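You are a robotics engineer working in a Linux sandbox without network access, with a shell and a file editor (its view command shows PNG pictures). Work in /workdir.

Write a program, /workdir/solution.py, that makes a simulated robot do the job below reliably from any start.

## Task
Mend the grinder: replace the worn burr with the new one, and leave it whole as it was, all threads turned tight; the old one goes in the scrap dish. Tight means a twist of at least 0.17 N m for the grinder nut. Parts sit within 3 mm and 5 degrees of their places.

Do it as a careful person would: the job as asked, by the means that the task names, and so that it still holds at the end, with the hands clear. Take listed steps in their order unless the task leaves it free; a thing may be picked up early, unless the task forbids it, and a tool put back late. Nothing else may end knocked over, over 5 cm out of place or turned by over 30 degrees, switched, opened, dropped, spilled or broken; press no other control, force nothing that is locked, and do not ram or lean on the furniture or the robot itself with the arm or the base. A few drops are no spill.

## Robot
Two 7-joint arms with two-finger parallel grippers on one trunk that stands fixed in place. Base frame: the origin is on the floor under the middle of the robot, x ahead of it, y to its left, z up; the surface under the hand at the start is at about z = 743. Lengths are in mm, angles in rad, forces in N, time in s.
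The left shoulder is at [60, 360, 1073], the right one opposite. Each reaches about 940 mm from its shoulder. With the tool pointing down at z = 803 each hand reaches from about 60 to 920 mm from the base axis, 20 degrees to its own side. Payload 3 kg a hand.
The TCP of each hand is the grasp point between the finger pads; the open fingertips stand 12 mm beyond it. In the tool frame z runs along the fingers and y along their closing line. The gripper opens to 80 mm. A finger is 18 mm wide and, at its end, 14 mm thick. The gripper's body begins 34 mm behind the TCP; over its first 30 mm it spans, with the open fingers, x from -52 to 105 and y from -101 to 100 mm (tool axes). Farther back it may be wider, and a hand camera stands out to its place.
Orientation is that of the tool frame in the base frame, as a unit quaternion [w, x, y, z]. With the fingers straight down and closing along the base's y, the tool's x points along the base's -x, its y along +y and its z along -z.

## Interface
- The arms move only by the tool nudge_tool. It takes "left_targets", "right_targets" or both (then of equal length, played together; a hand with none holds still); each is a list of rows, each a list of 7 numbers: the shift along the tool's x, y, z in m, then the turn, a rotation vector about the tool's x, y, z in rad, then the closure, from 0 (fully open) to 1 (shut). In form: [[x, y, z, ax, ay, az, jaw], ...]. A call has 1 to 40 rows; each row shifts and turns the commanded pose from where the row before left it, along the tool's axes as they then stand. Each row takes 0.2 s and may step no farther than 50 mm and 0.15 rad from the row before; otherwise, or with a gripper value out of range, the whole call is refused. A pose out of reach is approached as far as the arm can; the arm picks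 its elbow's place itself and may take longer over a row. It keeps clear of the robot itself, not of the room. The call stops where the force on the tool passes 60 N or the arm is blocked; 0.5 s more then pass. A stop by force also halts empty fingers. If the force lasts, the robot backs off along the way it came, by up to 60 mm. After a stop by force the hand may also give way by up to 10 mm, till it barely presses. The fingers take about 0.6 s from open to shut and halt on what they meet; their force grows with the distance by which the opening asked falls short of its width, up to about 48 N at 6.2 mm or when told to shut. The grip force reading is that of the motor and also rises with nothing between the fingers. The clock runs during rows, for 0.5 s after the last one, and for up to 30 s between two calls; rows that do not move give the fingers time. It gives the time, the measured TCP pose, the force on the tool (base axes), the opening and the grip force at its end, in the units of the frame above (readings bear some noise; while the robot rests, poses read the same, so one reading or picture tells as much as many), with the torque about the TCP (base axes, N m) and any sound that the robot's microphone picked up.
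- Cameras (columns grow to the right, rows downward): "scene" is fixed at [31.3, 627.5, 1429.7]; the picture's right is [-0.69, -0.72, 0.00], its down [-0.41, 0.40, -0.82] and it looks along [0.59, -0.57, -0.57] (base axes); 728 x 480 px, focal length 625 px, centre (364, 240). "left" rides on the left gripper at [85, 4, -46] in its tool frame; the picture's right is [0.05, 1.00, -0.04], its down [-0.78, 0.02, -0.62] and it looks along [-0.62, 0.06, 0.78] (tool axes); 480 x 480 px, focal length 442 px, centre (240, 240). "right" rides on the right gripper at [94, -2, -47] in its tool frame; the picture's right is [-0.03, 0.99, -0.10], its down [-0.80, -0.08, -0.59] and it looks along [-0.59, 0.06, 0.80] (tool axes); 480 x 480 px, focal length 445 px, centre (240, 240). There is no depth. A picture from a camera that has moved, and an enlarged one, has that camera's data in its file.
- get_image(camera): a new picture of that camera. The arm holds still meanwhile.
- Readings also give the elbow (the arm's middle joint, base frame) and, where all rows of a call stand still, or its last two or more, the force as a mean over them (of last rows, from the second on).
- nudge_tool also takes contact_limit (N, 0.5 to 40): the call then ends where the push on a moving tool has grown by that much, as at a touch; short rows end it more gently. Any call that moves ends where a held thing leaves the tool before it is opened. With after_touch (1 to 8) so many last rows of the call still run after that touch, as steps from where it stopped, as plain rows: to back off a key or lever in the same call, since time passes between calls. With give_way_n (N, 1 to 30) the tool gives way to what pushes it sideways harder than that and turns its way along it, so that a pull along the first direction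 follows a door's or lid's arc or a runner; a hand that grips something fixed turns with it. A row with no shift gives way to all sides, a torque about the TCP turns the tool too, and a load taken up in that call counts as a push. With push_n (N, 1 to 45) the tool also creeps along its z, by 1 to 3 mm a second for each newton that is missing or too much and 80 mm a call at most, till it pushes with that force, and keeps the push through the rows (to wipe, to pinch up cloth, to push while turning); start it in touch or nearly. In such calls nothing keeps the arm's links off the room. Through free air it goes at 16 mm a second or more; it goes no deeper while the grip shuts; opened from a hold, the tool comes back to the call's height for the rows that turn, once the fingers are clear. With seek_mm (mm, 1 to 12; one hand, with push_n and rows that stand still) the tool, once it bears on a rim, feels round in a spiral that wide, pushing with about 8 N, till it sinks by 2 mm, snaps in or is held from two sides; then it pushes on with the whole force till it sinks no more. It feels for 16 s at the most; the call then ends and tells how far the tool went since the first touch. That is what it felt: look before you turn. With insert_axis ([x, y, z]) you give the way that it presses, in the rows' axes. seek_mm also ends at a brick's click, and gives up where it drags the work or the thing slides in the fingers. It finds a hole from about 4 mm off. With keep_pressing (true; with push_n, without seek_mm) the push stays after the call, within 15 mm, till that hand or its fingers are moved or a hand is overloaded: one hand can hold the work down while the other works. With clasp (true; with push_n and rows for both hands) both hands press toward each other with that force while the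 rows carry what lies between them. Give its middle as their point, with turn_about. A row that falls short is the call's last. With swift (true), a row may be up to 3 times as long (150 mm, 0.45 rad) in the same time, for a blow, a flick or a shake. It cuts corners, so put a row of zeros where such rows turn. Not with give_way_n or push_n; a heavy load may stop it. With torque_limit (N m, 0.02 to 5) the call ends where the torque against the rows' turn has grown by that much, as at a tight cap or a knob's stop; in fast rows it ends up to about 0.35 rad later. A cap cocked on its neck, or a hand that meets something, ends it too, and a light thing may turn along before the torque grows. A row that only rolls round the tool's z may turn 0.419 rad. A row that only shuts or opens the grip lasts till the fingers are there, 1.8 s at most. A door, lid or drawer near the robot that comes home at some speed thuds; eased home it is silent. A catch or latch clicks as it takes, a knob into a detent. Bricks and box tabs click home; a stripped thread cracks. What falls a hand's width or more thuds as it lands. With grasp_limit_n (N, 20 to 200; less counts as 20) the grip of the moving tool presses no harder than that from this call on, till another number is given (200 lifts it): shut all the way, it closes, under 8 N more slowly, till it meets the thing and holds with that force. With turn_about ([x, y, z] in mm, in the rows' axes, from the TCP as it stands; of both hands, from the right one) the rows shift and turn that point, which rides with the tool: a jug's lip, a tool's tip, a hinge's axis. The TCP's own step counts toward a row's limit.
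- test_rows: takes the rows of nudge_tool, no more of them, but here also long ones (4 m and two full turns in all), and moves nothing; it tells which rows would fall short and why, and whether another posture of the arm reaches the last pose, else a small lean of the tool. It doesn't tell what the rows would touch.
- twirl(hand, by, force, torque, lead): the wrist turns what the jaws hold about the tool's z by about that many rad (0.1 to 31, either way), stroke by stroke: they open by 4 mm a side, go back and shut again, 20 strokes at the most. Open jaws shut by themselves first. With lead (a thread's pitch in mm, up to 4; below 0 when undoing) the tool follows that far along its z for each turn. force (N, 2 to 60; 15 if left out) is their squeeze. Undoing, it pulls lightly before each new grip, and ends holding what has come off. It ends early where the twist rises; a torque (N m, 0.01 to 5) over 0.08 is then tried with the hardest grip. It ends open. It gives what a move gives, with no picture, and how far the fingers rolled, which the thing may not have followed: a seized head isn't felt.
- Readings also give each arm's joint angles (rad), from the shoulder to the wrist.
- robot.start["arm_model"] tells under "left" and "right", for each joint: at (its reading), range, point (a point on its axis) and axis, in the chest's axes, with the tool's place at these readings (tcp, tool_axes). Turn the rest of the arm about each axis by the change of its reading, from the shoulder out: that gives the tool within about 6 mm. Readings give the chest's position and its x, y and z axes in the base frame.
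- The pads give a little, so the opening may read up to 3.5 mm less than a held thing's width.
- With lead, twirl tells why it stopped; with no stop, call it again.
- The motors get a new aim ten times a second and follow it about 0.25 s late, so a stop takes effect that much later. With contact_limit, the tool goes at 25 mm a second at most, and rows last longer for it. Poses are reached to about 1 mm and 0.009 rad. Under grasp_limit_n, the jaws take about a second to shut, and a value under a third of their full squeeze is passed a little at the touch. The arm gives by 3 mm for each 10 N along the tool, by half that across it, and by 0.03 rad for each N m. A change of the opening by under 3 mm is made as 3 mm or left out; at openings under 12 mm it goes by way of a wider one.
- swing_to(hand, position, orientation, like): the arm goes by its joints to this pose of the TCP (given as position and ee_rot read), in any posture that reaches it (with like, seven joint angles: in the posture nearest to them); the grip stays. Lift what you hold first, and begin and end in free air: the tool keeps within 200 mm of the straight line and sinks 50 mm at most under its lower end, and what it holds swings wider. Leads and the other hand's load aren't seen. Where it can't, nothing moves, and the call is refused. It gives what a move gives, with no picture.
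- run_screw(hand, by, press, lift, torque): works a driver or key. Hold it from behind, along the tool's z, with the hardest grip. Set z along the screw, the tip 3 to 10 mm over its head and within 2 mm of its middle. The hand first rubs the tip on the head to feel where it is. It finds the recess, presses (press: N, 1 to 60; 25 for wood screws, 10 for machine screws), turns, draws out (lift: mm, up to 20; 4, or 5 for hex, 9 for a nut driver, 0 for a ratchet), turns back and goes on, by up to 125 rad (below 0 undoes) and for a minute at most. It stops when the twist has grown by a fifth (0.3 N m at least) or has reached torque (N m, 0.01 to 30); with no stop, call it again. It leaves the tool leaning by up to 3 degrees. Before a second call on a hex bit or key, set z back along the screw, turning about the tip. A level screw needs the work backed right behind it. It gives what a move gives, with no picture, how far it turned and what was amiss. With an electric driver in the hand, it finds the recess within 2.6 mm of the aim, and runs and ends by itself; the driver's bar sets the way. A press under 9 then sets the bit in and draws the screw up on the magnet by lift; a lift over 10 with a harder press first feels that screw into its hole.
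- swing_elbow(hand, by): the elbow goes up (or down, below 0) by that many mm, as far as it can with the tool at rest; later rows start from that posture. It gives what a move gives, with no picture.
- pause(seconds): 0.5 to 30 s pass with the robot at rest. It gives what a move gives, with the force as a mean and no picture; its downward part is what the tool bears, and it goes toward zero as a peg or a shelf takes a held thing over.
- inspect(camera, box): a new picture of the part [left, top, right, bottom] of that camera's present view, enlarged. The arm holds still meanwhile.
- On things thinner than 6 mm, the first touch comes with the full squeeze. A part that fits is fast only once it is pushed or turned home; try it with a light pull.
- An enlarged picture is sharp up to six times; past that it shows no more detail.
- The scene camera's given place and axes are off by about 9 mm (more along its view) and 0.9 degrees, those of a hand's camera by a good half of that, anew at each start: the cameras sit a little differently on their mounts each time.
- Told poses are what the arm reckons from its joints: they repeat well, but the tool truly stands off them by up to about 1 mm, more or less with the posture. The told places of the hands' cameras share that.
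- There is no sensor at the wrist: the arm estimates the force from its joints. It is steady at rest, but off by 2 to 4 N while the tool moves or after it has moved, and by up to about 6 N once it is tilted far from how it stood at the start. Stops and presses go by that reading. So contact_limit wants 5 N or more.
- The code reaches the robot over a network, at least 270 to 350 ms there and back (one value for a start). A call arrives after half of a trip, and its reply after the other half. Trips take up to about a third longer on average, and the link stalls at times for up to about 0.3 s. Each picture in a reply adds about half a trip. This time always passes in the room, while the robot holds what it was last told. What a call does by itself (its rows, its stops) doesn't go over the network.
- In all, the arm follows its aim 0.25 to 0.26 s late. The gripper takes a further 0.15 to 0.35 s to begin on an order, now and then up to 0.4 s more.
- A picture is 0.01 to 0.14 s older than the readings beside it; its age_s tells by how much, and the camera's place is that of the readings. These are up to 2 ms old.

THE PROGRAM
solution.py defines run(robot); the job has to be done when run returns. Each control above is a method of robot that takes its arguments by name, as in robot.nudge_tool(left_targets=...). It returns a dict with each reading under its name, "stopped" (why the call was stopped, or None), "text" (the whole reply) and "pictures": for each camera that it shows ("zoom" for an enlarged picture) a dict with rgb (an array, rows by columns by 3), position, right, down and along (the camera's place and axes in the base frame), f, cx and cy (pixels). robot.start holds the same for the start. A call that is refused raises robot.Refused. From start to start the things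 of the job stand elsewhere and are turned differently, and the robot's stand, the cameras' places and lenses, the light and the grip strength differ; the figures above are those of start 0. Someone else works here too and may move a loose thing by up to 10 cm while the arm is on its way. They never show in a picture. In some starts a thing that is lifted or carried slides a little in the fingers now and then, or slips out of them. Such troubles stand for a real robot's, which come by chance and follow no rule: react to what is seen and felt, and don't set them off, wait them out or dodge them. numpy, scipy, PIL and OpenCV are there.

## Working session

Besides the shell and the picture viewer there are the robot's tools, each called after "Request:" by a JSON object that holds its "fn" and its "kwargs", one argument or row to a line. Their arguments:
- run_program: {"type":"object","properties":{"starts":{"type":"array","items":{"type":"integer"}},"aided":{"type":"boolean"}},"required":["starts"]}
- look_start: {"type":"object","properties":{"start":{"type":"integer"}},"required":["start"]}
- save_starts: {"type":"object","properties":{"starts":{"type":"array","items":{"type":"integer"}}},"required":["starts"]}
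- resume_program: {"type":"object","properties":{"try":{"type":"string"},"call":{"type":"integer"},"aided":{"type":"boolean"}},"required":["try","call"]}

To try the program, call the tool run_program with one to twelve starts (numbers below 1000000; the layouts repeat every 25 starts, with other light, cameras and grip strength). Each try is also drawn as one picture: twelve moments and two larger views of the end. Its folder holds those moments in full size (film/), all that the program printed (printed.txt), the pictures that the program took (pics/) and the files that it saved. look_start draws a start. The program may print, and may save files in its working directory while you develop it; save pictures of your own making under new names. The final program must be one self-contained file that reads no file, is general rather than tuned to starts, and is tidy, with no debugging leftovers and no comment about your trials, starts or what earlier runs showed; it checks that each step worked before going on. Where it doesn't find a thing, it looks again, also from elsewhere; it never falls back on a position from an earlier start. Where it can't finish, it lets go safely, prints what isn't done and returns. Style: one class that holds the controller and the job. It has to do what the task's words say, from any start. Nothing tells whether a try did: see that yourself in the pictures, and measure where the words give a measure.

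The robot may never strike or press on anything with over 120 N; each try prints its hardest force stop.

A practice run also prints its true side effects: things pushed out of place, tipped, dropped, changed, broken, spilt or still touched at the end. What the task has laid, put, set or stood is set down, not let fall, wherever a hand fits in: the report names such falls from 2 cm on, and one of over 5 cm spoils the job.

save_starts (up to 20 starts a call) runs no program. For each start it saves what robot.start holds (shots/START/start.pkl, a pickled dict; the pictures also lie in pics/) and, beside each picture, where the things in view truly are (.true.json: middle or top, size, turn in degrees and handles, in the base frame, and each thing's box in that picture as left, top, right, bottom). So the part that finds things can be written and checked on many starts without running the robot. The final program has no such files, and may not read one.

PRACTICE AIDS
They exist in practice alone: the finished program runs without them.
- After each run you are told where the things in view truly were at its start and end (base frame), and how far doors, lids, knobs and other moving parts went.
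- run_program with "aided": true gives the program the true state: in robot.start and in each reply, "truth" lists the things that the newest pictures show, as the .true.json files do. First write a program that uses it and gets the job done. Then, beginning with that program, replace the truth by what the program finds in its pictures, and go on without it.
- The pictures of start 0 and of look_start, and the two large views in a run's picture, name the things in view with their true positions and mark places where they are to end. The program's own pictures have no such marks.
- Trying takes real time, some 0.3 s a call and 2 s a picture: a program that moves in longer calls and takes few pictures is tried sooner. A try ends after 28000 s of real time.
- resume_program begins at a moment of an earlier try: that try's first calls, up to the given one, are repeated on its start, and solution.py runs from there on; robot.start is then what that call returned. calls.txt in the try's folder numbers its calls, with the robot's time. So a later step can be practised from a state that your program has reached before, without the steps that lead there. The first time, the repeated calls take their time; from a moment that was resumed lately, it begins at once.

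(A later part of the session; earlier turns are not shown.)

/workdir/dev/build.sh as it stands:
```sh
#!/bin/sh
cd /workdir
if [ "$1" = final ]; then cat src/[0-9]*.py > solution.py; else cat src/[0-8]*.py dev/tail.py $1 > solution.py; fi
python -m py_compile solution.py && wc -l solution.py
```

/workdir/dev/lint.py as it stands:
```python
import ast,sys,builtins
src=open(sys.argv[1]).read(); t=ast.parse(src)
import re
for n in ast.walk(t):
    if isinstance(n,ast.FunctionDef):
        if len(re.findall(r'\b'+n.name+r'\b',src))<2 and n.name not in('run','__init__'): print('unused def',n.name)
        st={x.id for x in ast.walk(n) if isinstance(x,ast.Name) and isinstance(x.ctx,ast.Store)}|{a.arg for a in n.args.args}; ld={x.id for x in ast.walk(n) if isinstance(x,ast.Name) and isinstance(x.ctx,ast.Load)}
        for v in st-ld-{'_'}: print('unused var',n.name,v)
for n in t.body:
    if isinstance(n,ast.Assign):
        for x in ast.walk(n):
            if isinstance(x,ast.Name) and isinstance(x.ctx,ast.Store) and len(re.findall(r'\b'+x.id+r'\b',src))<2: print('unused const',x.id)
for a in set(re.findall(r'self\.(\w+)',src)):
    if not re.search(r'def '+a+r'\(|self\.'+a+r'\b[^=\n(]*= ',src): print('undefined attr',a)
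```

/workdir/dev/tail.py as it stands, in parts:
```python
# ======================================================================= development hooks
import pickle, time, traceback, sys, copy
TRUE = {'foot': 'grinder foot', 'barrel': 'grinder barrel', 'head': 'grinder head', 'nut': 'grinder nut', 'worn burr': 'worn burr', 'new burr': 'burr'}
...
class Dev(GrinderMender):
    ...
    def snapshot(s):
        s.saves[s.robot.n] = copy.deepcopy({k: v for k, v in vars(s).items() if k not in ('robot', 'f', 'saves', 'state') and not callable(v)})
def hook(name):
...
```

Request:
{"fn": "run_program", "kwargs": {
  "starts": [0,1,2,3,5,6,8,9,14,15,37,38],
  "aided": true
}}

```text
start 0: the program ran to its end; ended at 54 s after 33 calls; force stops 0; side effects: none; picture: runs/032_start0/film.png
truly, at the start (base frame, mm): grinder foot middle [401.0, 61.0, 821.0], turned -144.0 degrees; burr middle [390.0, 204.0, 756.0], turned -31.0 degrees; grinder barrel middle [401.0, 61.0, 810.0], turned -144.0 degrees; grinder head middle [401.0, 61.0, 870.0], turned -144.0 degrees; grinder nut middle [401.0, 62.0, 899.0], turned -78.0 degrees; mill scrap top [549.0, 132.0, 747.0], turned -172.0 degrees; box leaflet middle [923.0, -259.0, 880.0], turned -80.0 degrees; scrap dish middle [549.0, 132.0, 749.0], turned -172.0 degrees; spares dish middle [388.0, 219.0, 749.0], turned -82.0 degrees; grinder leaflet middle [848.0, 169.0, 880.0], turned -80.0 degrees
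truly, at the end (base frame, mm): grinder foot middle [401.0, 61.0, 821.0], turned -144.0 degrees; burr middle [390.0, 204.0, 756.0], turned -31.0 degrees; grinder barrel middle [401.0, 61.0, 810.0], turned -144.0 degrees; grinder head middle [401.0, 61.0, 870.0], turned -144.0 degrees; grinder nut middle [401.0, 62.0, 899.0], turned -78.0 degrees; mill scrap top [549.0, 132.0, 747.0], turned -172.0 degrees; scrap dish middle [549.0, 132.0, 749.0], turned -172.0 degrees; spares dish middle [388.0, 219.0, 749.0], turned -82.0 degrees
Giving up: 'module' object is not callable. Did you mean: 'copy.copy(...)'?. Not done: prepare the new burr, lay aside the nut, lay aside the head, lay aside the barrel, scrap the worn burr, put on the new burr, put on the barrel, put on the head, put on the nut, scrap the worn burr.

start 1: the program ran to its end; ended at 53 s after 33 calls; force stops 0; side effects: none; picture: runs/032_start1/film.png
truly, at the start (base frame, mm): grinder foot middle [500.0, -80.0, 819.0], turned -54.0 degrees; burr middle [501.0, 41.0, 757.0], turned 162.0 degrees; grinder barrel middle [500.0, -80.0, 808.0], turned -54.0 degrees; grinder head middle [500.0, -80.0, 866.0], turned -54.0 degrees; grinder nut middle [500.0, -80.0, 894.0], turned -55.0 degrees; mill scrap top [688.0, 22.0, 748.0], turned 73.0 degrees; spares dish middle [523.0, 45.0, 750.0], turned -94.0 degrees; scrap dish middle [688.0, 22.0, 750.0], turned 73.0 degrees
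truly, at the end (base frame, mm): grinder foot middle [500.0, -80.0, 819.0], turned -54.0 degrees; burr middle [501.0, 41.0, 757.0], turned 162.0 degrees; grinder barrel middle [500.0, -80.0, 808.0], turned -54.0 degrees; grinder head middle [500.0, -80.0, 866.0], turned -54.0 degrees; grinder nut middle [500.0, -80.0, 894.0], turned -55.0 degrees; mill scrap top [688.0, 22.0, 748.0], turned 73.0 degrees; spares dish middle [523.0, 45.0, 750.0], turned -94.0 degrees; scrap dish middle [688.0, 22.0, 750.0], turned 73.0 degrees
Giving up: 'module' object is not callable. Did you mean: 'copy.copy(...)'?. Not done: prepare the new burr, lay aside the nut, lay aside the head, lay aside the barrel, scrap the worn burr, put on the new burr, put on the barrel, put on the head, put on the nut, scrap the worn burr.

start 2: the program ran to its end; ended at 56 s after 33 calls; force stops 0; side effects: none; picture: runs/032_start2/film.png
truly, at the start (base frame, mm): grinder foot middle [584.0, -170.0, 817.0], turned -107.0 degrees; burr middle [371.0, -23.0, 751.0], turned 140.0 degrees; grinder barrel middle [584.0, -170.0, 805.0], turned -107.0 degrees; grinder head middle [584.0, -170.0, 866.0], turned -107.0 degrees; grinder nut middle [584.0, -170.0, 894.0], turned -107.0 degrees; mill scrap top [593.0, -24.0, 741.0], turned -140.0 degrees; scrap dish middle [593.0, -24.0, 743.0], turned -140.0 degrees
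truly, at the end (base frame, mm): grinder foot middle [584.0, -170.0, 817.0], turned -107.0 degrees; burr middle [371.0, -23.0, 751.0], turned 140.0 degrees; grinder barrel middle [584.0, -170.0, 805.0], turned -107.0 degrees; grinder head middle [584.0, -170.0, 866.0], turned -107.0 degrees; grinder nut middle [584.0, -170.0, 894.0], turned -107.0 degrees; mill scrap top [593.0, -24.0, 741.0], turned -140.0 degrees; grinder leaflet middle [842.0, -198.0, 864.0], turned -95.0 degrees; scrap dish middle [593.0, -24.0, 743.0], turned -140.0 degrees
Giving up: 'module' object is not callable. Did you mean: 'copy.copy(...)'?. Not done: prepare the new burr, lay aside the nut, lay aside the head, lay aside the barrel, scrap the worn burr, put on the new burr, put on the barrel, put on the head, put on the nut, scrap the worn burr.

start 3: the program ran to its end; ended at 52 s after 33 calls; force stops 0; side effects: none; picture: runs/032_start3/film.png
truly, at the start (base frame, mm): grinder foot middle [531.0, -129.0, 831.0], turned -122.0 degrees; burr middle [455.0, 15.0, 763.0], turned 172.0 degrees; grinder barrel middle [531.0, -129.0, 819.0], turned -122.0 degrees; grinder head middle [531.0, -129.0, 881.0], turned -122.0 degrees; grinder nut middle [531.0, -129.0, 911.0], turned -122.0 degrees; mill scrap top [695.0, -181.0, 753.0], turned -69.0 degrees
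truly, at the end (base frame, mm): grinder foot middle [531.0, -129.0, 831.0], turned -122.0 degrees; burr middle [455.0, 15.0, 763.0], turned 172.0 degrees; grinder barrel middle [531.0, -129.0, 819.0], turned -122.0 degrees; grinder head middle [531.0, -129.0, 881.0], turned -122.0 degrees; grinder nut middle [531.0, -129.0, 911.0], turned -122.0 degrees; mill scrap top [695.0, -181.0, 753.0], turned -69.0 degrees; spares dish middle [484.0, 18.0, 755.0], turned -106.0 degrees; scrap dish middle [695.0, -181.0, 755.0], turned -69.0 degrees
Giving up: 'module' object is not callable. Did you mean: 'copy.copy(...)'?. Not done: prepare the new burr, lay aside the nut, lay aside the head, lay aside the barrel, scrap the worn burr, put on the new burr, put on the barrel, put on the head, put on the nut, scrap the worn burr.

start 5: the program ran to its end; ended at 53 s after 33 calls; force stops 0; side effects: none; picture: runs/032_start5/film.png
truly, at the start (base frame, mm): grinder foot middle [433.0, 46.0, 815.0], turned -160.0 degrees; burr middle [427.0, 172.0, 753.0], turned -108.0 degrees; grinder barrel middle [433.0, 46.0, 804.0], turned -160.0 degrees; grinder head middle [433.0, 46.0, 862.0], turned -160.0 degrees; grinder nut middle [433.0, 46.0, 891.0], turned 86.0 degrees; mill scrap top [581.0, 90.0, 744.0], turned -50.0 degrees; scrap dish middle [581.0, 90.0, 746.0], turned -50.0 degrees; grinder leaflet middle [856.0, 122.0, 877.0], turned -80.0 degrees; spares dish middle [417.0, 159.0, 746.0], turned -68.0 degrees
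truly, at the end (base frame, mm): grinder foot middle [433.0, 46.0, 815.0], turned -160.0 degrees; burr middle [427.0, 172.0, 753.0], turned -108.0 degrees; grinder barrel middle [433.0, 46.0, 804.0], turned -160.0 degrees; grinder head middle [433.0, 46.0, 862.0], turned -160.0 degrees; grinder nut middle [433.0, 46.0, 891.0], turned 86.0 degrees; mill scrap top [581.0, 90.0, 744.0], turned -50.0 degrees; spares dish middle [417.0, 159.0, 746.0], turned -68.0 degrees; scrap dish middle [581.0, 90.0, 746.0], turned -50.0 degrees
Giving up: 'module' object is not callable. Did you mean: 'copy.copy(...)'?. Not done: prepare the new burr, lay aside the nut, lay aside the head, lay aside the barrel, scrap the worn burr, put on the new burr, put on the barrel, put on the head, put on the nut, scrap the worn burr.

start 6: the program ran to its end; ended at 53 s after 33 calls; force stops 0; side effects: none; picture: runs/032_start6/film.png
truly, at the start (base frame, mm): grinder foot middle [764.0, -15.0, 821.0], turned -74.0 degrees; burr middle [457.0, 2.0, 757.0], turned 104.0 degrees; grinder barrel middle [764.0, -15.0, 809.0], turned -74.0 degrees; grinder head middle [764.0, -15.0, 869.0], turned -74.0 degrees; grinder nut middle [764.0, -15.0, 897.0], turned -74.0 degrees; mill scrap top [615.0, -33.0, 748.0], turned -75.0 degrees; scrap dish middle [615.0, -33.0, 750.0], turned -75.0 degrees; grinder leaflet middle [946.0, -40.0, 881.0], turned -89.0 degrees; spares dish middle [455.0, 27.0, 750.0], turned -130.0 degrees
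truly, at the end (base frame, mm): grinder foot middle [764.0, -15.0, 821.0], turned -74.0 degrees; burr middle [457.0, 2.0, 757.0], turned 104.0 degrees; grinder barrel middle [764.0, -15.0, 809.0], turned -74.0 degrees; grinder head middle [764.0, -15.0, 869.0], turned -74.0 degrees; grinder nut middle [764.0, -15.0, 897.0], turned -74.0 degrees; mill scrap top [615.0, -33.0, 748.0], turned -75.0 degrees; scrap dish middle [615.0, -33.0, 750.0], turned -75.0 degrees; grinder leaflet middle [946.0, -40.0, 881.0], turned -89.0 degrees; spares dish middle [455.0, 27.0, 750.0], turned -130.0 degrees
Giving up: 'module' object is not callable. Did you mean: 'copy.copy(...)'?. Not done: prepare the new burr, lay aside the nut, lay aside the head, lay aside the barrel, scrap the worn burr, put on the new burr, put on the barrel, put on the head, put on the nut, scrap the worn burr.

start 8: the program ran to its end; ended at 53 s after 33 calls; force stops 0; side effects: none; picture: runs/032_start8/film.png
truly, at the start (base frame, mm): grinder foot middle [435.0, -60.0, 827.0], turned -118.0 degrees; burr middle [350.0, 141.0, 761.0], turned -74.0 degrees; grinder barrel middle [435.0, -60.0, 815.0], turned -118.0 degrees; grinder head middle [435.0, -60.0, 876.0], turned -118.0 degrees; grinder nut middle [435.0, -60.0, 906.0], turned 31.0 degrees; mill scrap top [535.0, 123.0, 752.0], turned -95.0 degrees; box leaflet middle [762.0, -432.0, 885.0], turned -93.0 degrees; grinder leaflet middle [809.0, 5.0, 885.0], turned -92.0 degrees; scrap dish middle [535.0, 123.0, 754.0], turned -95.0 degrees
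truly, at the end (base frame, mm): grinder foot middle [435.0, -60.0, 827.0], turned -118.0 degrees; burr middle [350.0, 141.0, 761.0], turned -74.0 degrees; grinder barrel middle [435.0, -60.0, 815.0], turned -118.0 degrees; grinder head middle [435.0, -60.0, 876.0], turned -118.0 degrees; grinder nut middle [435.0, -60.0, 906.0], turned 31.0 degrees; mill scrap top [535.0, 123.0, 752.0], turned -95.0 degrees; spares dish middle [357.0, 114.0, 754.0], turned -99.0 degrees; scrap dish middle [535.0, 123.0, 754.0], turned -95.0 degrees
Giving up: 'module' object is not callable. Did you mean: 'copy.copy(...)'?. Not done: prepare the new burr, lay aside the nut, lay aside the head, lay aside the barrel, scrap the worn burr, put on the new burr, put on the barrel, put on the head, put on the nut, scrap the worn burr.

start 9: the program ran to its end; ended at 54 s after 33 calls; force stops 0; side effects: none; picture: runs/032_start9/film.png
truly, at the start (base frame, mm): grinder foot middle [658.0, -89.0, 814.0], turned -34.0 degrees; burr middle [565.0, 49.0, 749.0], turned -24.0 degrees; grinder barrel middle [658.0, -89.0, 802.0], turned -34.0 degrees; grinder head middle [658.0, -89.0, 862.0], turned -34.0 degrees; grinder nut middle [658.0, -89.0, 891.0], turned -34.0 degrees; mill scrap top [773.0, 24.0, 740.0], turned -73.0 degrees; spares dish middle [570.0, 35.0, 742.0], turned -69.0 degrees
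truly, at the end (base frame, mm): grinder foot middle [658.0, -89.0, 814.0], turned -34.0 degrees; burr middle [565.0, 49.0, 749.0], turned -24.0 degrees; grinder barrel middle [658.0, -89.0, 802.0], turned -34.0 degrees; grinder head middle [658.0, -89.0, 862.0], turned -34.0 degrees; grinder nut middle [658.0, -89.0, 891.0], turned -34.0 degrees; mill scrap top [773.0, 24.0, 740.0], turned -73.0 degrees; spares dish middle [570.0, 35.0, 742.0], turned -69.0 degrees; scrap dish middle [773.0, 24.0, 742.0], turned -73.0 degrees
Giving up: 'module' object is not callable. Did you mean: 'copy.copy(...)'?. Not done: prepare the new burr, lay aside the nut, lay aside the head, lay aside the barrel, scrap the worn burr, put on the new burr, put on the barrel, put on the head, put on the nut, scrap the worn burr.

start 14: the program ran to its end; ended at 56 s after 33 calls; force stops 0; side effects: none; picture: runs/032_start14/film.png
truly, at the start (base frame, mm): grinder foot middle [713.0, -97.0, 811.0], turned -3.0 degrees; burr middle [525.0, -7.0, 746.0], turned -18.0 degrees; grinder barrel middle [713.0, -97.0, 799.0], turned -3.0 degrees; grinder head middle [713.0, -97.0, 859.0], turned -3.0 degrees; grinder nut middle [713.0, -97.0, 887.0], turned -3.0 degrees; mill scrap top [699.0, 134.0, 737.0], turned -19.0 degrees; scrap dish middle [699.0, 134.0, 739.0], turned -19.0 degrees; spares dish middle [544.0, -27.0, 739.0], turned -36.0 degrees
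truly, at the end (base frame, mm): grinder foot middle [713.0, -97.0, 811.0], turned -3.0 degrees; burr middle [525.0, -7.0, 746.0], turned -18.0 degrees; grinder barrel middle [713.0, -97.0, 799.0], turned -3.0 degrees; grinder head middle [713.0, -97.0, 859.0], turned -3.0 degrees; grinder nut middle [713.0, -97.0, 887.0], turned -3.0 degrees; mill scrap top [699.0, 134.0, 737.0], turned -19.0 degrees; spares dish middle [544.0, -27.0, 739.0], turned -36.0 degrees
Giving up: 'module' object is not callable. Did you mean: 'copy.copy(...)'?. Not done: prepare the new burr, lay aside the nut, lay aside the head, lay aside the barrel, scrap the worn burr, put on the new burr, put on the barrel, put on the head, put on the nut, scrap the worn burr.

start 15: the program ran to its end; ended at 50 s after 33 calls; force stops 0; side effects: none; picture: runs/032_start15/film.png
truly, at the start (base frame, mm): grinder foot middle [579.0, 74.0, 820.0], turned -83.0 degrees; burr middle [460.0, 78.0, 753.0], turned -166.0 degrees; grinder barrel middle [579.0, 74.0, 808.0], turned -83.0 degrees; grinder head middle [579.0, 74.0, 870.0], turned -83.0 degrees; grinder nut middle [579.0, 74.0, 899.0], turned -83.0 degrees; mill scrap top [685.0, 120.0, 744.0], turned -66.0 degrees; spares dish middle [467.0, 96.0, 746.0], turned -36.0 degrees
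truly, at the end (base frame, mm): grinder foot middle [579.0, 74.0, 820.0], turned -83.0 degrees; burr middle [460.0, 78.0, 753.0], turned -166.0 degrees; grinder barrel middle [579.0, 74.0, 808.0], turned -83.0 degrees; grinder head middle [579.0, 74.0, 870.0], turned -83.0 degrees; grinder nut middle [579.0, 74.0, 899.0], turned -83.0 degrees; mill scrap top [685.0, 120.0, 744.0], turned -66.0 degrees; spares dish middle [467.0, 96.0, 746.0], turned -36.0 degrees; scrap dish middle [685.0, 120.0, 746.0], turned -66.0 degrees
Giving up: 'module' object is not callable. Did you mean: 'copy.copy(...)'?. Not done: prepare the new burr, lay aside the nut, lay aside the head, lay aside the barrel, scrap the worn burr, put on the new burr, put on the barrel, put on the head, put on the nut, scrap the worn burr.

start 37: the program ran to its end; ended at 51 s after 33 calls; force stops 0; side effects: none; picture: runs/032_start37/film.png
truly, at the start (base frame, mm): grinder foot middle [513.0, 28.0, 818.0], turned -41.0 degrees; burr middle [336.0, 95.0, 751.0], turned -8.0 degrees; grinder barrel middle [513.0, 28.0, 806.0], turned -41.0 degrees; grinder head middle [513.0, 28.0, 868.0], turned -41.0 degrees; grinder nut middle [513.0, 28.0, 897.0], turned -41.0 degrees; mill scrap top [521.0, 143.0, 742.0], turned -74.0 degrees; scrap dish middle [521.0, 143.0, 744.0], turned -74.0 degrees; spares dish middle [347.0, 82.0, 744.0], turned -67.0 degrees
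truly, at the end (base frame, mm): grinder foot middle [513.0, 28.0, 818.0], turned -41.0 degrees; burr middle [336.0, 95.0, 751.0], turned -8.0 degrees; grinder barrel middle [513.0, 28.0, 806.0], turned -41.0 degrees; grinder head middle [513.0, 28.0, 868.0], turned -41.0 degrees; grinder nut middle [513.0, 28.0, 897.0], turned -41.0 degrees; mill scrap top [521.0, 143.0, 742.0], turned -74.0 degrees; scrap dish middle [521.0, 143.0, 744.0], turned -74.0 degrees; spares dish middle [347.0, 82.0, 744.0], turned -67.0 degrees; grinder leaflet middle [825.0, 114.0, 874.0], turned -78.0 degrees
Giving up: 'module' object is not callable. Did you mean: 'copy.copy(...)'?. Not done: prepare the new burr, lay aside the nut, lay aside the head, lay aside the barrel, scrap the worn burr, put on the new burr, put on the barrel, put on the head, put on the nut, scrap the worn burr.

start 38: the program ran to its end; ended at 56 s after 33 calls; force stops 0; side effects: none; picture: runs/032_start38/film.png
truly, at the start (base frame, mm): grinder foot middle [347.0, -161.0, 828.0], turned -85.0 degrees; burr middle [385.0, 0.0, 761.0], turned 37.0 degrees; grinder barrel middle [347.0, -161.0, 816.0], turned -85.0 degrees; grinder head middle [347.0, -161.0, 877.0], turned -85.0 degrees; grinder nut middle [347.0, -161.0, 906.0], turned -85.0 degrees; mill scrap top [520.0, -149.0, 752.0], turned -133.0 degrees; box leaflet middle [772.0, -620.0, 885.0], turned -95.0 degrees; spares dish middle [372.0, -8.0, 754.0], turned -98.0 degrees
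truly, at the end (base frame, mm): grinder foot middle [347.0, -161.0, 828.0], turned -85.0 degrees; burr middle [385.0, 0.0, 761.0], turned 37.0 degrees; grinder barrel middle [347.0, -161.0, 816.0], turned -85.0 degrees; grinder head middle [347.0, -161.0, 877.0], turned -85.0 degrees; grinder nut middle [347.0, -161.0, 906.0], turned -85.0 degrees; mill scrap top [520.0, -149.0, 752.0], turned -133.0 degrees; spares dish middle [372.0, -8.0, 754.0], turned -98.0 degrees; scrap dish middle [520.0, -149.0, 754.0], turned -133.0 degrees
Giving up: 'module' object is not callable. Did you mean: 'copy.copy(...)'?. Not done: prepare the new burr, lay aside the nut, lay aside the head, lay aside the barrel, scrap the worn burr, put on the new burr, put on the barrel, put on the head, put on the nut, scrap the worn burr.
```

```bash
cd /workdir && sed -i 's/import pickle, time, traceback, sys, copy/import pickle, time, traceback, sys\nfrom copy import deepcopy/; s/copy\.deepcopy/deepcopy/' dev/tail.py && dev/build.sh dev/x_drop.py && python dev/lint.py solution.py | head -5; grep -n "copy" solution.py | cut -c1-100
```

```text
1509 solution.py
unused def __getattr__
8:from copy import copy
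459:            misses[used], used[used.copy()] = self.nearest_edges(view, pixels[used], normals[use
553:        heights = self.ground.copy()
578:        needed = path[:, 2].copy()
585:        lifted = path.copy()
687:        parts, views = self.whole_grinder(base), [copy(view) for view in near_views]
693:        for view in map(copy, far_views):
874:                fresh = [copy(view) for view in views]
1428:from copy import deepcopy
1471:        s.saves[s.robot.n] = deepcopy({k: v for k, v in vars(s).items() if k not in ('robot', '
```

Request:
{"fn": "run_program", "kwargs": {
  "starts": [0,1,2,3,5,6,8,9,14,15,37,38],
  "aided": true
}}

```text
start 0: the program ran to its end; ended at 773 s after 360 calls; force stops 0; side effects: none; picture: runs/033_start0/film.png
truly, at the start (base frame, mm): grinder foot middle [401.0, 61.0, 821.0], turned -144.0 degrees; burr middle [390.0, 204.0, 756.0], turned -31.0 degrees; grinder barrel middle [401.0, 61.0, 810.0], turned -144.0 degrees; grinder head middle [401.0, 61.0, 870.0], turned -144.0 degrees; grinder nut middle [401.0, 62.0, 899.0], turned -78.0 degrees; mill scrap top [549.0, 132.0, 747.0], turned -172.0 degrees; box leaflet middle [923.0, -259.0, 880.0], turned -80.0 degrees; scrap dish middle [549.0, 132.0, 749.0], turned -172.0 degrees; spares dish middle [388.0, 219.0, 749.0], turned -82.0 degrees; grinder leaflet middle [848.0, 169.0, 880.0], turned -80.0 degrees
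truly, at the end (base frame, mm): grinder foot middle [399.0, 60.0, 821.0], turned -144.0 degrees; grinder barrel middle [399.0, 60.0, 809.0], turned -136.0 degrees; grinder head middle [399.0, 59.0, 870.0], turned -133.0 degrees; grinder nut middle [399.0, 60.0, 898.0], turned -144.0 degrees; worn burr middle [547.0, 130.0, 756.0], turned 165.0 degrees; mill scrap top [549.0, 132.0, 747.0], turned -172.0 degrees; scrap dish middle [549.0, 132.0, 749.0], turned -172.0 degrees; spares dish middle [388.0, 219.0, 749.0], turned -82.0 degrees
Trying again: the nut slipped out of the fingers.
The grinder is mended.

start 1: the program ran to its end; ended at 730 s after 351 calls; force stops 0; side effects: none; picture: runs/033_start1/film.png
truly, at the start (base frame, mm): grinder foot middle [500.0, -80.0, 819.0], turned -54.0 degrees; burr middle [501.0, 41.0, 757.0], turned 162.0 degrees; grinder barrel middle [500.0, -80.0, 808.0], turned -54.0 degrees; grinder head middle [500.0, -80.0, 866.0], turned -54.0 degrees; grinder nut middle [500.0, -80.0, 894.0], turned -55.0 degrees; mill scrap top [688.0, 22.0, 748.0], turned 73.0 degrees; spares dish middle [523.0, 45.0, 750.0], turned -94.0 degrees; scrap dish middle [688.0, 22.0, 750.0], turned 73.0 degrees
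truly, at the end (base frame, mm): grinder foot middle [503.0, -82.0, 819.0], turned -53.0 degrees; burr middle [503.0, -83.0, 772.0], turned 79.0 degrees; grinder barrel middle [504.0, -83.0, 808.0], turned -36.0 degrees; grinder head middle [503.0, -83.0, 866.0], turned -38.0 degrees; grinder nut middle [503.0, -82.0, 893.0], turned -90.0 degrees; worn burr middle [690.0, 16.0, 766.0], turned 111.0 degrees; mill scrap top [688.0, 22.0, 748.0], turned 73.0 degrees; spares dish middle [523.0, 45.0, 750.0], turned -94.0 degrees; scrap dish middle [688.0, 22.0, 750.0], turned 73.0 degrees
Trying again: the head slipped out of the fingers.
The grinder is mended.

start 2: the program ran to its end; ended at 845 s after 373 calls; force stops 0; side effects: none; picture: runs/033_start2/film.png
truly, at the start (base frame, mm): grinder foot middle [584.0, -170.0, 817.0], turned -107.0 degrees; burr middle [371.0, -23.0, 751.0], turned 140.0 degrees; grinder barrel middle [584.0, -170.0, 805.0], turned -107.0 degrees; grinder head middle [584.0, -170.0, 866.0], turned -107.0 degrees; grinder nut middle [584.0, -170.0, 894.0], turned -107.0 degrees; mill scrap top [593.0, -24.0, 741.0], turned -140.0 degrees; scrap dish middle [593.0, -24.0, 743.0], turned -140.0 degrees
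truly, at the end (base frame, mm): grinder foot middle [581.0, -173.0, 817.0], turned -108.0 degrees; grinder barrel middle [583.0, -172.0, 805.0], turned -143.0 degrees; grinder head middle [582.0, -173.0, 866.0], turned -97.0 degrees; grinder nut middle [581.0, -173.0, 894.0], turned -79.0 degrees; worn burr middle [593.0, -25.0, 751.0], turned -45.0 degrees; mill scrap top [593.0, -24.0, 741.0], turned -140.0 degrees; grinder leaflet middle [842.0, -198.0, 864.0], turned -95.0 degrees; scrap dish middle [593.0, -24.0, 743.0], turned -140.0 degrees
Trying again: the barrel slipped out of the fingers.
The grinder is mended.

start 3: the program ran to its end; ended at 808 s after 374 calls; force stops 0; side effects: none; picture: runs/033_start3/film.png
truly, at the start (base frame, mm): grinder foot middle [531.0, -129.0, 831.0], turned -122.0 degrees; burr middle [455.0, 15.0, 763.0], turned 172.0 degrees; grinder barrel middle [531.0, -129.0, 819.0], turned -122.0 degrees; grinder head middle [531.0, -129.0, 881.0], turned -122.0 degrees; grinder nut middle [531.0, -129.0, 911.0], turned -122.0 degrees; mill scrap top [695.0, -181.0, 753.0], turned -69.0 degrees
truly, at the end (base frame, mm): grinder foot middle [534.0, -134.0, 831.0], turned -125.0 degrees; grinder barrel middle [534.0, -135.0, 819.0], turned -116.0 degrees; grinder head middle [534.0, -134.0, 881.0], turned -116.0 degrees; grinder nut middle [534.0, -134.0, 911.0], turned -72.0 degrees; worn burr middle [696.0, -179.0, 763.0], turned -123.0 degrees; mill scrap top [695.0, -180.0, 753.0], turned -69.0 degrees; scrap dish middle [695.0, -180.0, 755.0], turned -69.0 degrees; spares dish middle [484.0, 18.0, 755.0], turned -106.0 degrees
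Trying again: the nut slipped out of the fingers.
The grinder is mended.

start 5: the program ran to its end; ended at 835 s after 392 calls; force stops 0; side effects: none; picture: runs/033_start5/film.png
truly, at the start (base frame, mm): grinder foot middle [433.0, 46.0, 815.0], turned -160.0 degrees; burr middle [427.0, 172.0, 753.0], turned -108.0 degrees; grinder barrel middle [433.0, 46.0, 804.0], turned -160.0 degrees; grinder head middle [433.0, 46.0, 862.0], turned -160.0 degrees; grinder nut middle [433.0, 46.0, 891.0], turned 86.0 degrees; mill scrap top [581.0, 90.0, 744.0], turned -50.0 degrees; scrap dish middle [581.0, 90.0, 746.0], turned -50.0 degrees; grinder leaflet middle [856.0, 122.0, 877.0], turned -80.0 degrees; spares dish middle [417.0, 159.0, 746.0], turned -68.0 degrees
truly, at the end (base frame, mm): grinder foot middle [433.0, 44.0, 815.0], turned -160.0 degrees; grinder barrel middle [434.0, 44.0, 804.0], turned -150.0 degrees; grinder head middle [433.0, 44.0, 862.0], turned -150.0 degrees; grinder nut middle [433.0, 44.0, 889.0], turned -150.0 degrees; worn burr middle [580.0, 90.0, 753.0], turned -157.0 degrees; mill scrap top [581.0, 90.0, 744.0], turned -50.0 degrees; spares dish middle [417.0, 159.0, 746.0], turned -68.0 degrees; scrap dish middle [581.0, 90.0, 746.0], turned -50.0 degrees
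Trying again: the new burr slipped out of the fingers.
Trying again: the nut is not where it was.
The grinder is mended.

start 6: the program ran to its end; ended at 825 s after 374 calls; force stops 1, the hardest at 76 N; side effects: none; picture: runs/033_start6/film.png
truly, at the start (base frame, mm): grinder foot middle [764.0, -15.0, 821.0], turned -74.0 degrees; burr middle [457.0, 2.0, 757.0], turned 104.0 degrees; grinder barrel middle [764.0, -15.0, 809.0], turned -74.0 degrees; grinder head middle [764.0, -15.0, 869.0], turned -74.0 degrees; grinder nut middle [764.0, -15.0, 897.0], turned -74.0 degrees; mill scrap top [615.0, -33.0, 748.0], turned -75.0 degrees; scrap dish middle [615.0, -33.0, 750.0], turned -75.0 degrees; grinder leaflet middle [946.0, -40.0, 881.0], turned -89.0 degrees; spares dish middle [455.0, 27.0, 750.0], turned -130.0 degrees
truly, at the end (base frame, mm): grinder foot middle [766.0, -18.0, 821.0], turned -75.0 degrees; grinder barrel middle [766.0, -20.0, 809.0], turned -59.0 degrees; grinder head middle [766.0, -18.0, 869.0], turned -59.0 degrees; grinder nut middle [766.0, -18.0, 896.0], turned -96.0 degrees; worn burr middle [616.0, -35.0, 757.0], turned -48.0 degrees; mill scrap top [615.0, -33.0, 748.0], turned -75.0 degrees; scrap dish middle [615.0, -33.0, 750.0], turned -75.0 degrees; grinder leaflet middle [946.0, -40.0, 881.0], turned -89.0 degrees; spares dish middle [455.0, 27.0, 750.0], turned -130.0 degrees
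Trying again: the right arm was stopped: stopped in row 14 (right hand): the force on the tool passed its limit at 76 N (the readings are from after the stop); the commanded pose is now the measured one.
Trying again: the head slipped out of the fingers.
The grinder is mended.

start 8: the program ran to its end; ended at 838 s after 383 calls; force stops 0; side effects: none; picture: runs/033_start8/film.png
truly, at the start (base frame, mm): grinder foot middle [435.0, -60.0, 827.0], turned -118.0 degrees; burr middle [350.0, 141.0, 761.0], turned -74.0 degrees; grinder barrel middle [435.0, -60.0, 815.0], turned -118.0 degrees; grinder head middle [435.0, -60.0, 876.0], turned -118.0 degrees; grinder nut middle [435.0, -60.0, 906.0], turned 31.0 degrees; mill scrap top [535.0, 123.0, 752.0], turned -95.0 degrees; box leaflet middle [762.0, -432.0, 885.0], turned -93.0 degrees; grinder leaflet middle [809.0, 5.0, 885.0], turned -92.0 degrees; scrap dish middle [535.0, 123.0, 754.0], turned -95.0 degrees
truly, at the end (base frame, mm): grinder foot middle [433.0, -63.0, 827.0], turned -122.0 degrees; grinder barrel middle [433.0, -64.0, 815.0], turned -113.0 degrees; grinder head middle [434.0, -63.0, 876.0], turned -114.0 degrees; grinder nut middle [433.0, -63.0, 904.0], turned -57.0 degrees; worn burr middle [538.0, 123.0, 761.0], turned -151.0 degrees; mill scrap top [535.0, 123.0, 752.0], turned -95.0 degrees; spares dish middle [357.0, 114.0, 754.0], turned -99.0 degrees
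Trying again: the nut slipped out of the fingers.
Trying again: the head slipped out of the fingers.
The grinder is mended.

start 9: the program ran to its end; ended at 767 s after 341 calls; force stops 0; side effects: mill worn was dropped, not set down; picture: runs/033_start9/film.png
truly, at the start (base frame, mm): grinder foot middle [658.0, -89.0, 814.0], turned -34.0 degrees; burr middle [565.0, 49.0, 749.0], turned -24.0 degrees; grinder barrel middle [658.0, -89.0, 802.0], turned -34.0 degrees; grinder head middle [658.0, -89.0, 862.0], turned -34.0 degrees; grinder nut middle [658.0, -89.0, 891.0], turned -34.0 degrees; mill scrap top [773.0, 24.0, 740.0], turned -73.0 degrees; spares dish middle [570.0, 35.0, 742.0], turned -69.0 degrees
truly, at the end (base frame, mm): grinder foot middle [659.0, -92.0, 814.0], turned -35.0 degrees; grinder barrel middle [658.0, -92.0, 802.0], turned -15.0 degrees; grinder head middle [659.0, -92.0, 862.0], turned -23.0 degrees; grinder nut middle [659.0, -92.0, 890.0], turned -47.0 degrees; worn burr middle [773.0, 22.0, 749.0], turned -27.0 degrees; mill scrap top [773.0, 24.0, 740.0], turned -73.0 degrees; spares dish middle [570.0, 35.0, 742.0], turned -69.0 degrees; scrap dish middle [773.0, 24.0, 742.0], turned -73.0 degrees
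Trying again: the worn burr slipped out of the fingers.
The grinder is mended.

start 14: the program ran to its end; ended at 1023 s after 455 calls; force stops 0; side effects: none; picture: runs/033_start14/film.png
truly, at the start (base frame, mm): grinder foot middle [713.0, -97.0, 811.0], turned -3.0 degrees; burr middle [525.0, -7.0, 746.0], turned -18.0 degrees; grinder barrel middle [713.0, -97.0, 799.0], turned -3.0 degrees; grinder head middle [713.0, -97.0, 859.0], turned -3.0 degrees; grinder nut middle [713.0, -97.0, 887.0], turned -3.0 degrees; mill scrap top [699.0, 134.0, 737.0], turned -19.0 degrees; scrap dish middle [699.0, 134.0, 739.0], turned -19.0 degrees; spares dish middle [544.0, -27.0, 739.0], turned -36.0 degrees
truly, at the end (base frame, mm): grinder foot middle [714.0, -100.0, 811.0], turned -4.0 degrees; burr middle [714.0, -101.0, 762.0], turned 116.0 degrees; grinder barrel middle [715.0, -102.0, 799.0], turned -179.0 degrees; grinder head middle [714.0, -101.0, 859.0], turned 2.0 degrees; grinder nut middle [714.0, -100.0, 887.0], turned 11.0 degrees; worn burr middle [698.0, 135.0, 746.0], turned 8.0 degrees; mill scrap top [699.0, 134.0, 737.0], turned -19.0 degrees; spares dish middle [544.0, -27.0, 739.0], turned -36.0 degrees
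Trying again: the barrel slipped out of the fingers.
Giving up: the scrap dish was not found. Not done: scrap the worn burr.

start 15: the program ran to its end; ended at 834 s after 390 calls; force stops 0; side effects: none; picture: runs/033_start15/film.png
truly, at the start (base frame, mm): grinder foot middle [579.0, 74.0, 820.0], turned -83.0 degrees; burr middle [460.0, 78.0, 753.0], turned -166.0 degrees; grinder barrel middle [579.0, 74.0, 808.0], turned -83.0 degrees; grinder head middle [579.0, 74.0, 870.0], turned -83.0 degrees; grinder nut middle [579.0, 74.0, 899.0], turned -83.0 degrees; mill scrap top [685.0, 120.0, 744.0], turned -66.0 degrees; spares dish middle [467.0, 96.0, 746.0], turned -36.0 degrees
truly, at the end (base frame, mm): grinder foot middle [585.0, 72.0, 820.0], turned -85.0 degrees; grinder barrel middle [587.0, 71.0, 808.0], turned -73.0 degrees; grinder head middle [586.0, 72.0, 870.0], turned -73.0 degrees; grinder nut middle [585.0, 72.0, 899.0], turned 145.0 degrees; worn burr middle [686.0, 121.0, 753.0], turned -71.0 degrees; mill scrap top [685.0, 120.0, 744.0], turned -66.0 degrees; spares dish middle [467.0, 96.0, 746.0], turned -36.0 degrees; scrap dish middle [685.0, 120.0, 746.0], turned -66.0 degrees
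Trying again: the nut slipped out of the fingers.
Trying again: the new burr slipped out of the fingers.
The grinder is mended.

start 37: the program ran to its end; ended at 842 s after 377 calls; force stops 0; side effects: none; picture: runs/033_start37/film.png
truly, at the start (base frame, mm): grinder foot middle [513.0, 28.0, 818.0], turned -41.0 degrees; burr middle [336.0, 95.0, 751.0], turned -8.0 degrees; grinder barrel middle [513.0, 28.0, 806.0], turned -41.0 degrees; grinder head middle [513.0, 28.0, 868.0], turned -41.0 degrees; grinder nut middle [513.0, 28.0, 897.0], turned -41.0 degrees; mill scrap top [521.0, 143.0, 742.0], turned -74.0 degrees; scrap dish middle [521.0, 143.0, 744.0], turned -74.0 degrees; spares dish middle [347.0, 82.0, 744.0], turned -67.0 degrees
truly, at the end (base frame, mm): grinder foot middle [516.0, 26.0, 818.0], turned -40.0 degrees; grinder barrel middle [517.0, 27.0, 806.0], turned -27.0 degrees; grinder head middle [516.0, 26.0, 868.0], turned -30.0 degrees; grinder nut middle [516.0, 26.0, 897.0], turned -43.0 degrees; worn burr middle [520.0, 146.0, 751.0], turned 161.0 degrees; mill scrap top [521.0, 143.0, 742.0], turned -74.0 degrees; scrap dish middle [521.0, 143.0, 744.0], turned -74.0 degrees; spares dish middle [347.0, 82.0, 744.0], turned -67.0 degrees; grinder leaflet middle [825.0, 114.0, 874.0], turned -78.0 degrees
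Trying again: the nut is not where it was.
The grinder is mended.

start 38: the program ran to its end; ended at 707 s after 315 calls; force stops 0; side effects: none; picture: runs/033_start38/film.png
truly, at the start (base frame, mm): grinder foot middle [347.0, -161.0, 828.0], turned -85.0 degrees; burr middle [385.0, 0.0, 761.0], turned 37.0 degrees; grinder barrel middle [347.0, -161.0, 816.0], turned -85.0 degrees; grinder head middle [347.0, -161.0, 877.0], turned -85.0 degrees; grinder nut middle [347.0, -161.0, 906.0], turned -85.0 degrees; mill scrap top [520.0, -149.0, 752.0], turned -133.0 degrees; box leaflet middle [772.0, -620.0, 885.0], turned -95.0 degrees; spares dish middle [372.0, -8.0, 754.0], turned -98.0 degrees
truly, at the end (base frame, mm): grinder foot middle [350.0, -163.0, 828.0], turned -86.0 degrees; burr middle [351.0, -163.0, 778.0], turned -26.0 degrees; grinder barrel middle [351.0, -164.0, 816.0], turned -80.0 degrees; grinder head middle [350.0, -163.0, 877.0], turned -77.0 degrees; grinder nut middle [350.0, -163.0, 906.0], turned -70.0 degrees; worn burr middle [519.0, -149.0, 761.0], turned 116.0 degrees; mill scrap top [520.0, -149.0, 752.0], turned -133.0 degrees; spares dish middle [372.0, -8.0, 754.0], turned -98.0 degrees; scrap dish middle [520.0, -149.0, 754.0], turned -133.0 degrees
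The grinder is mended.
```

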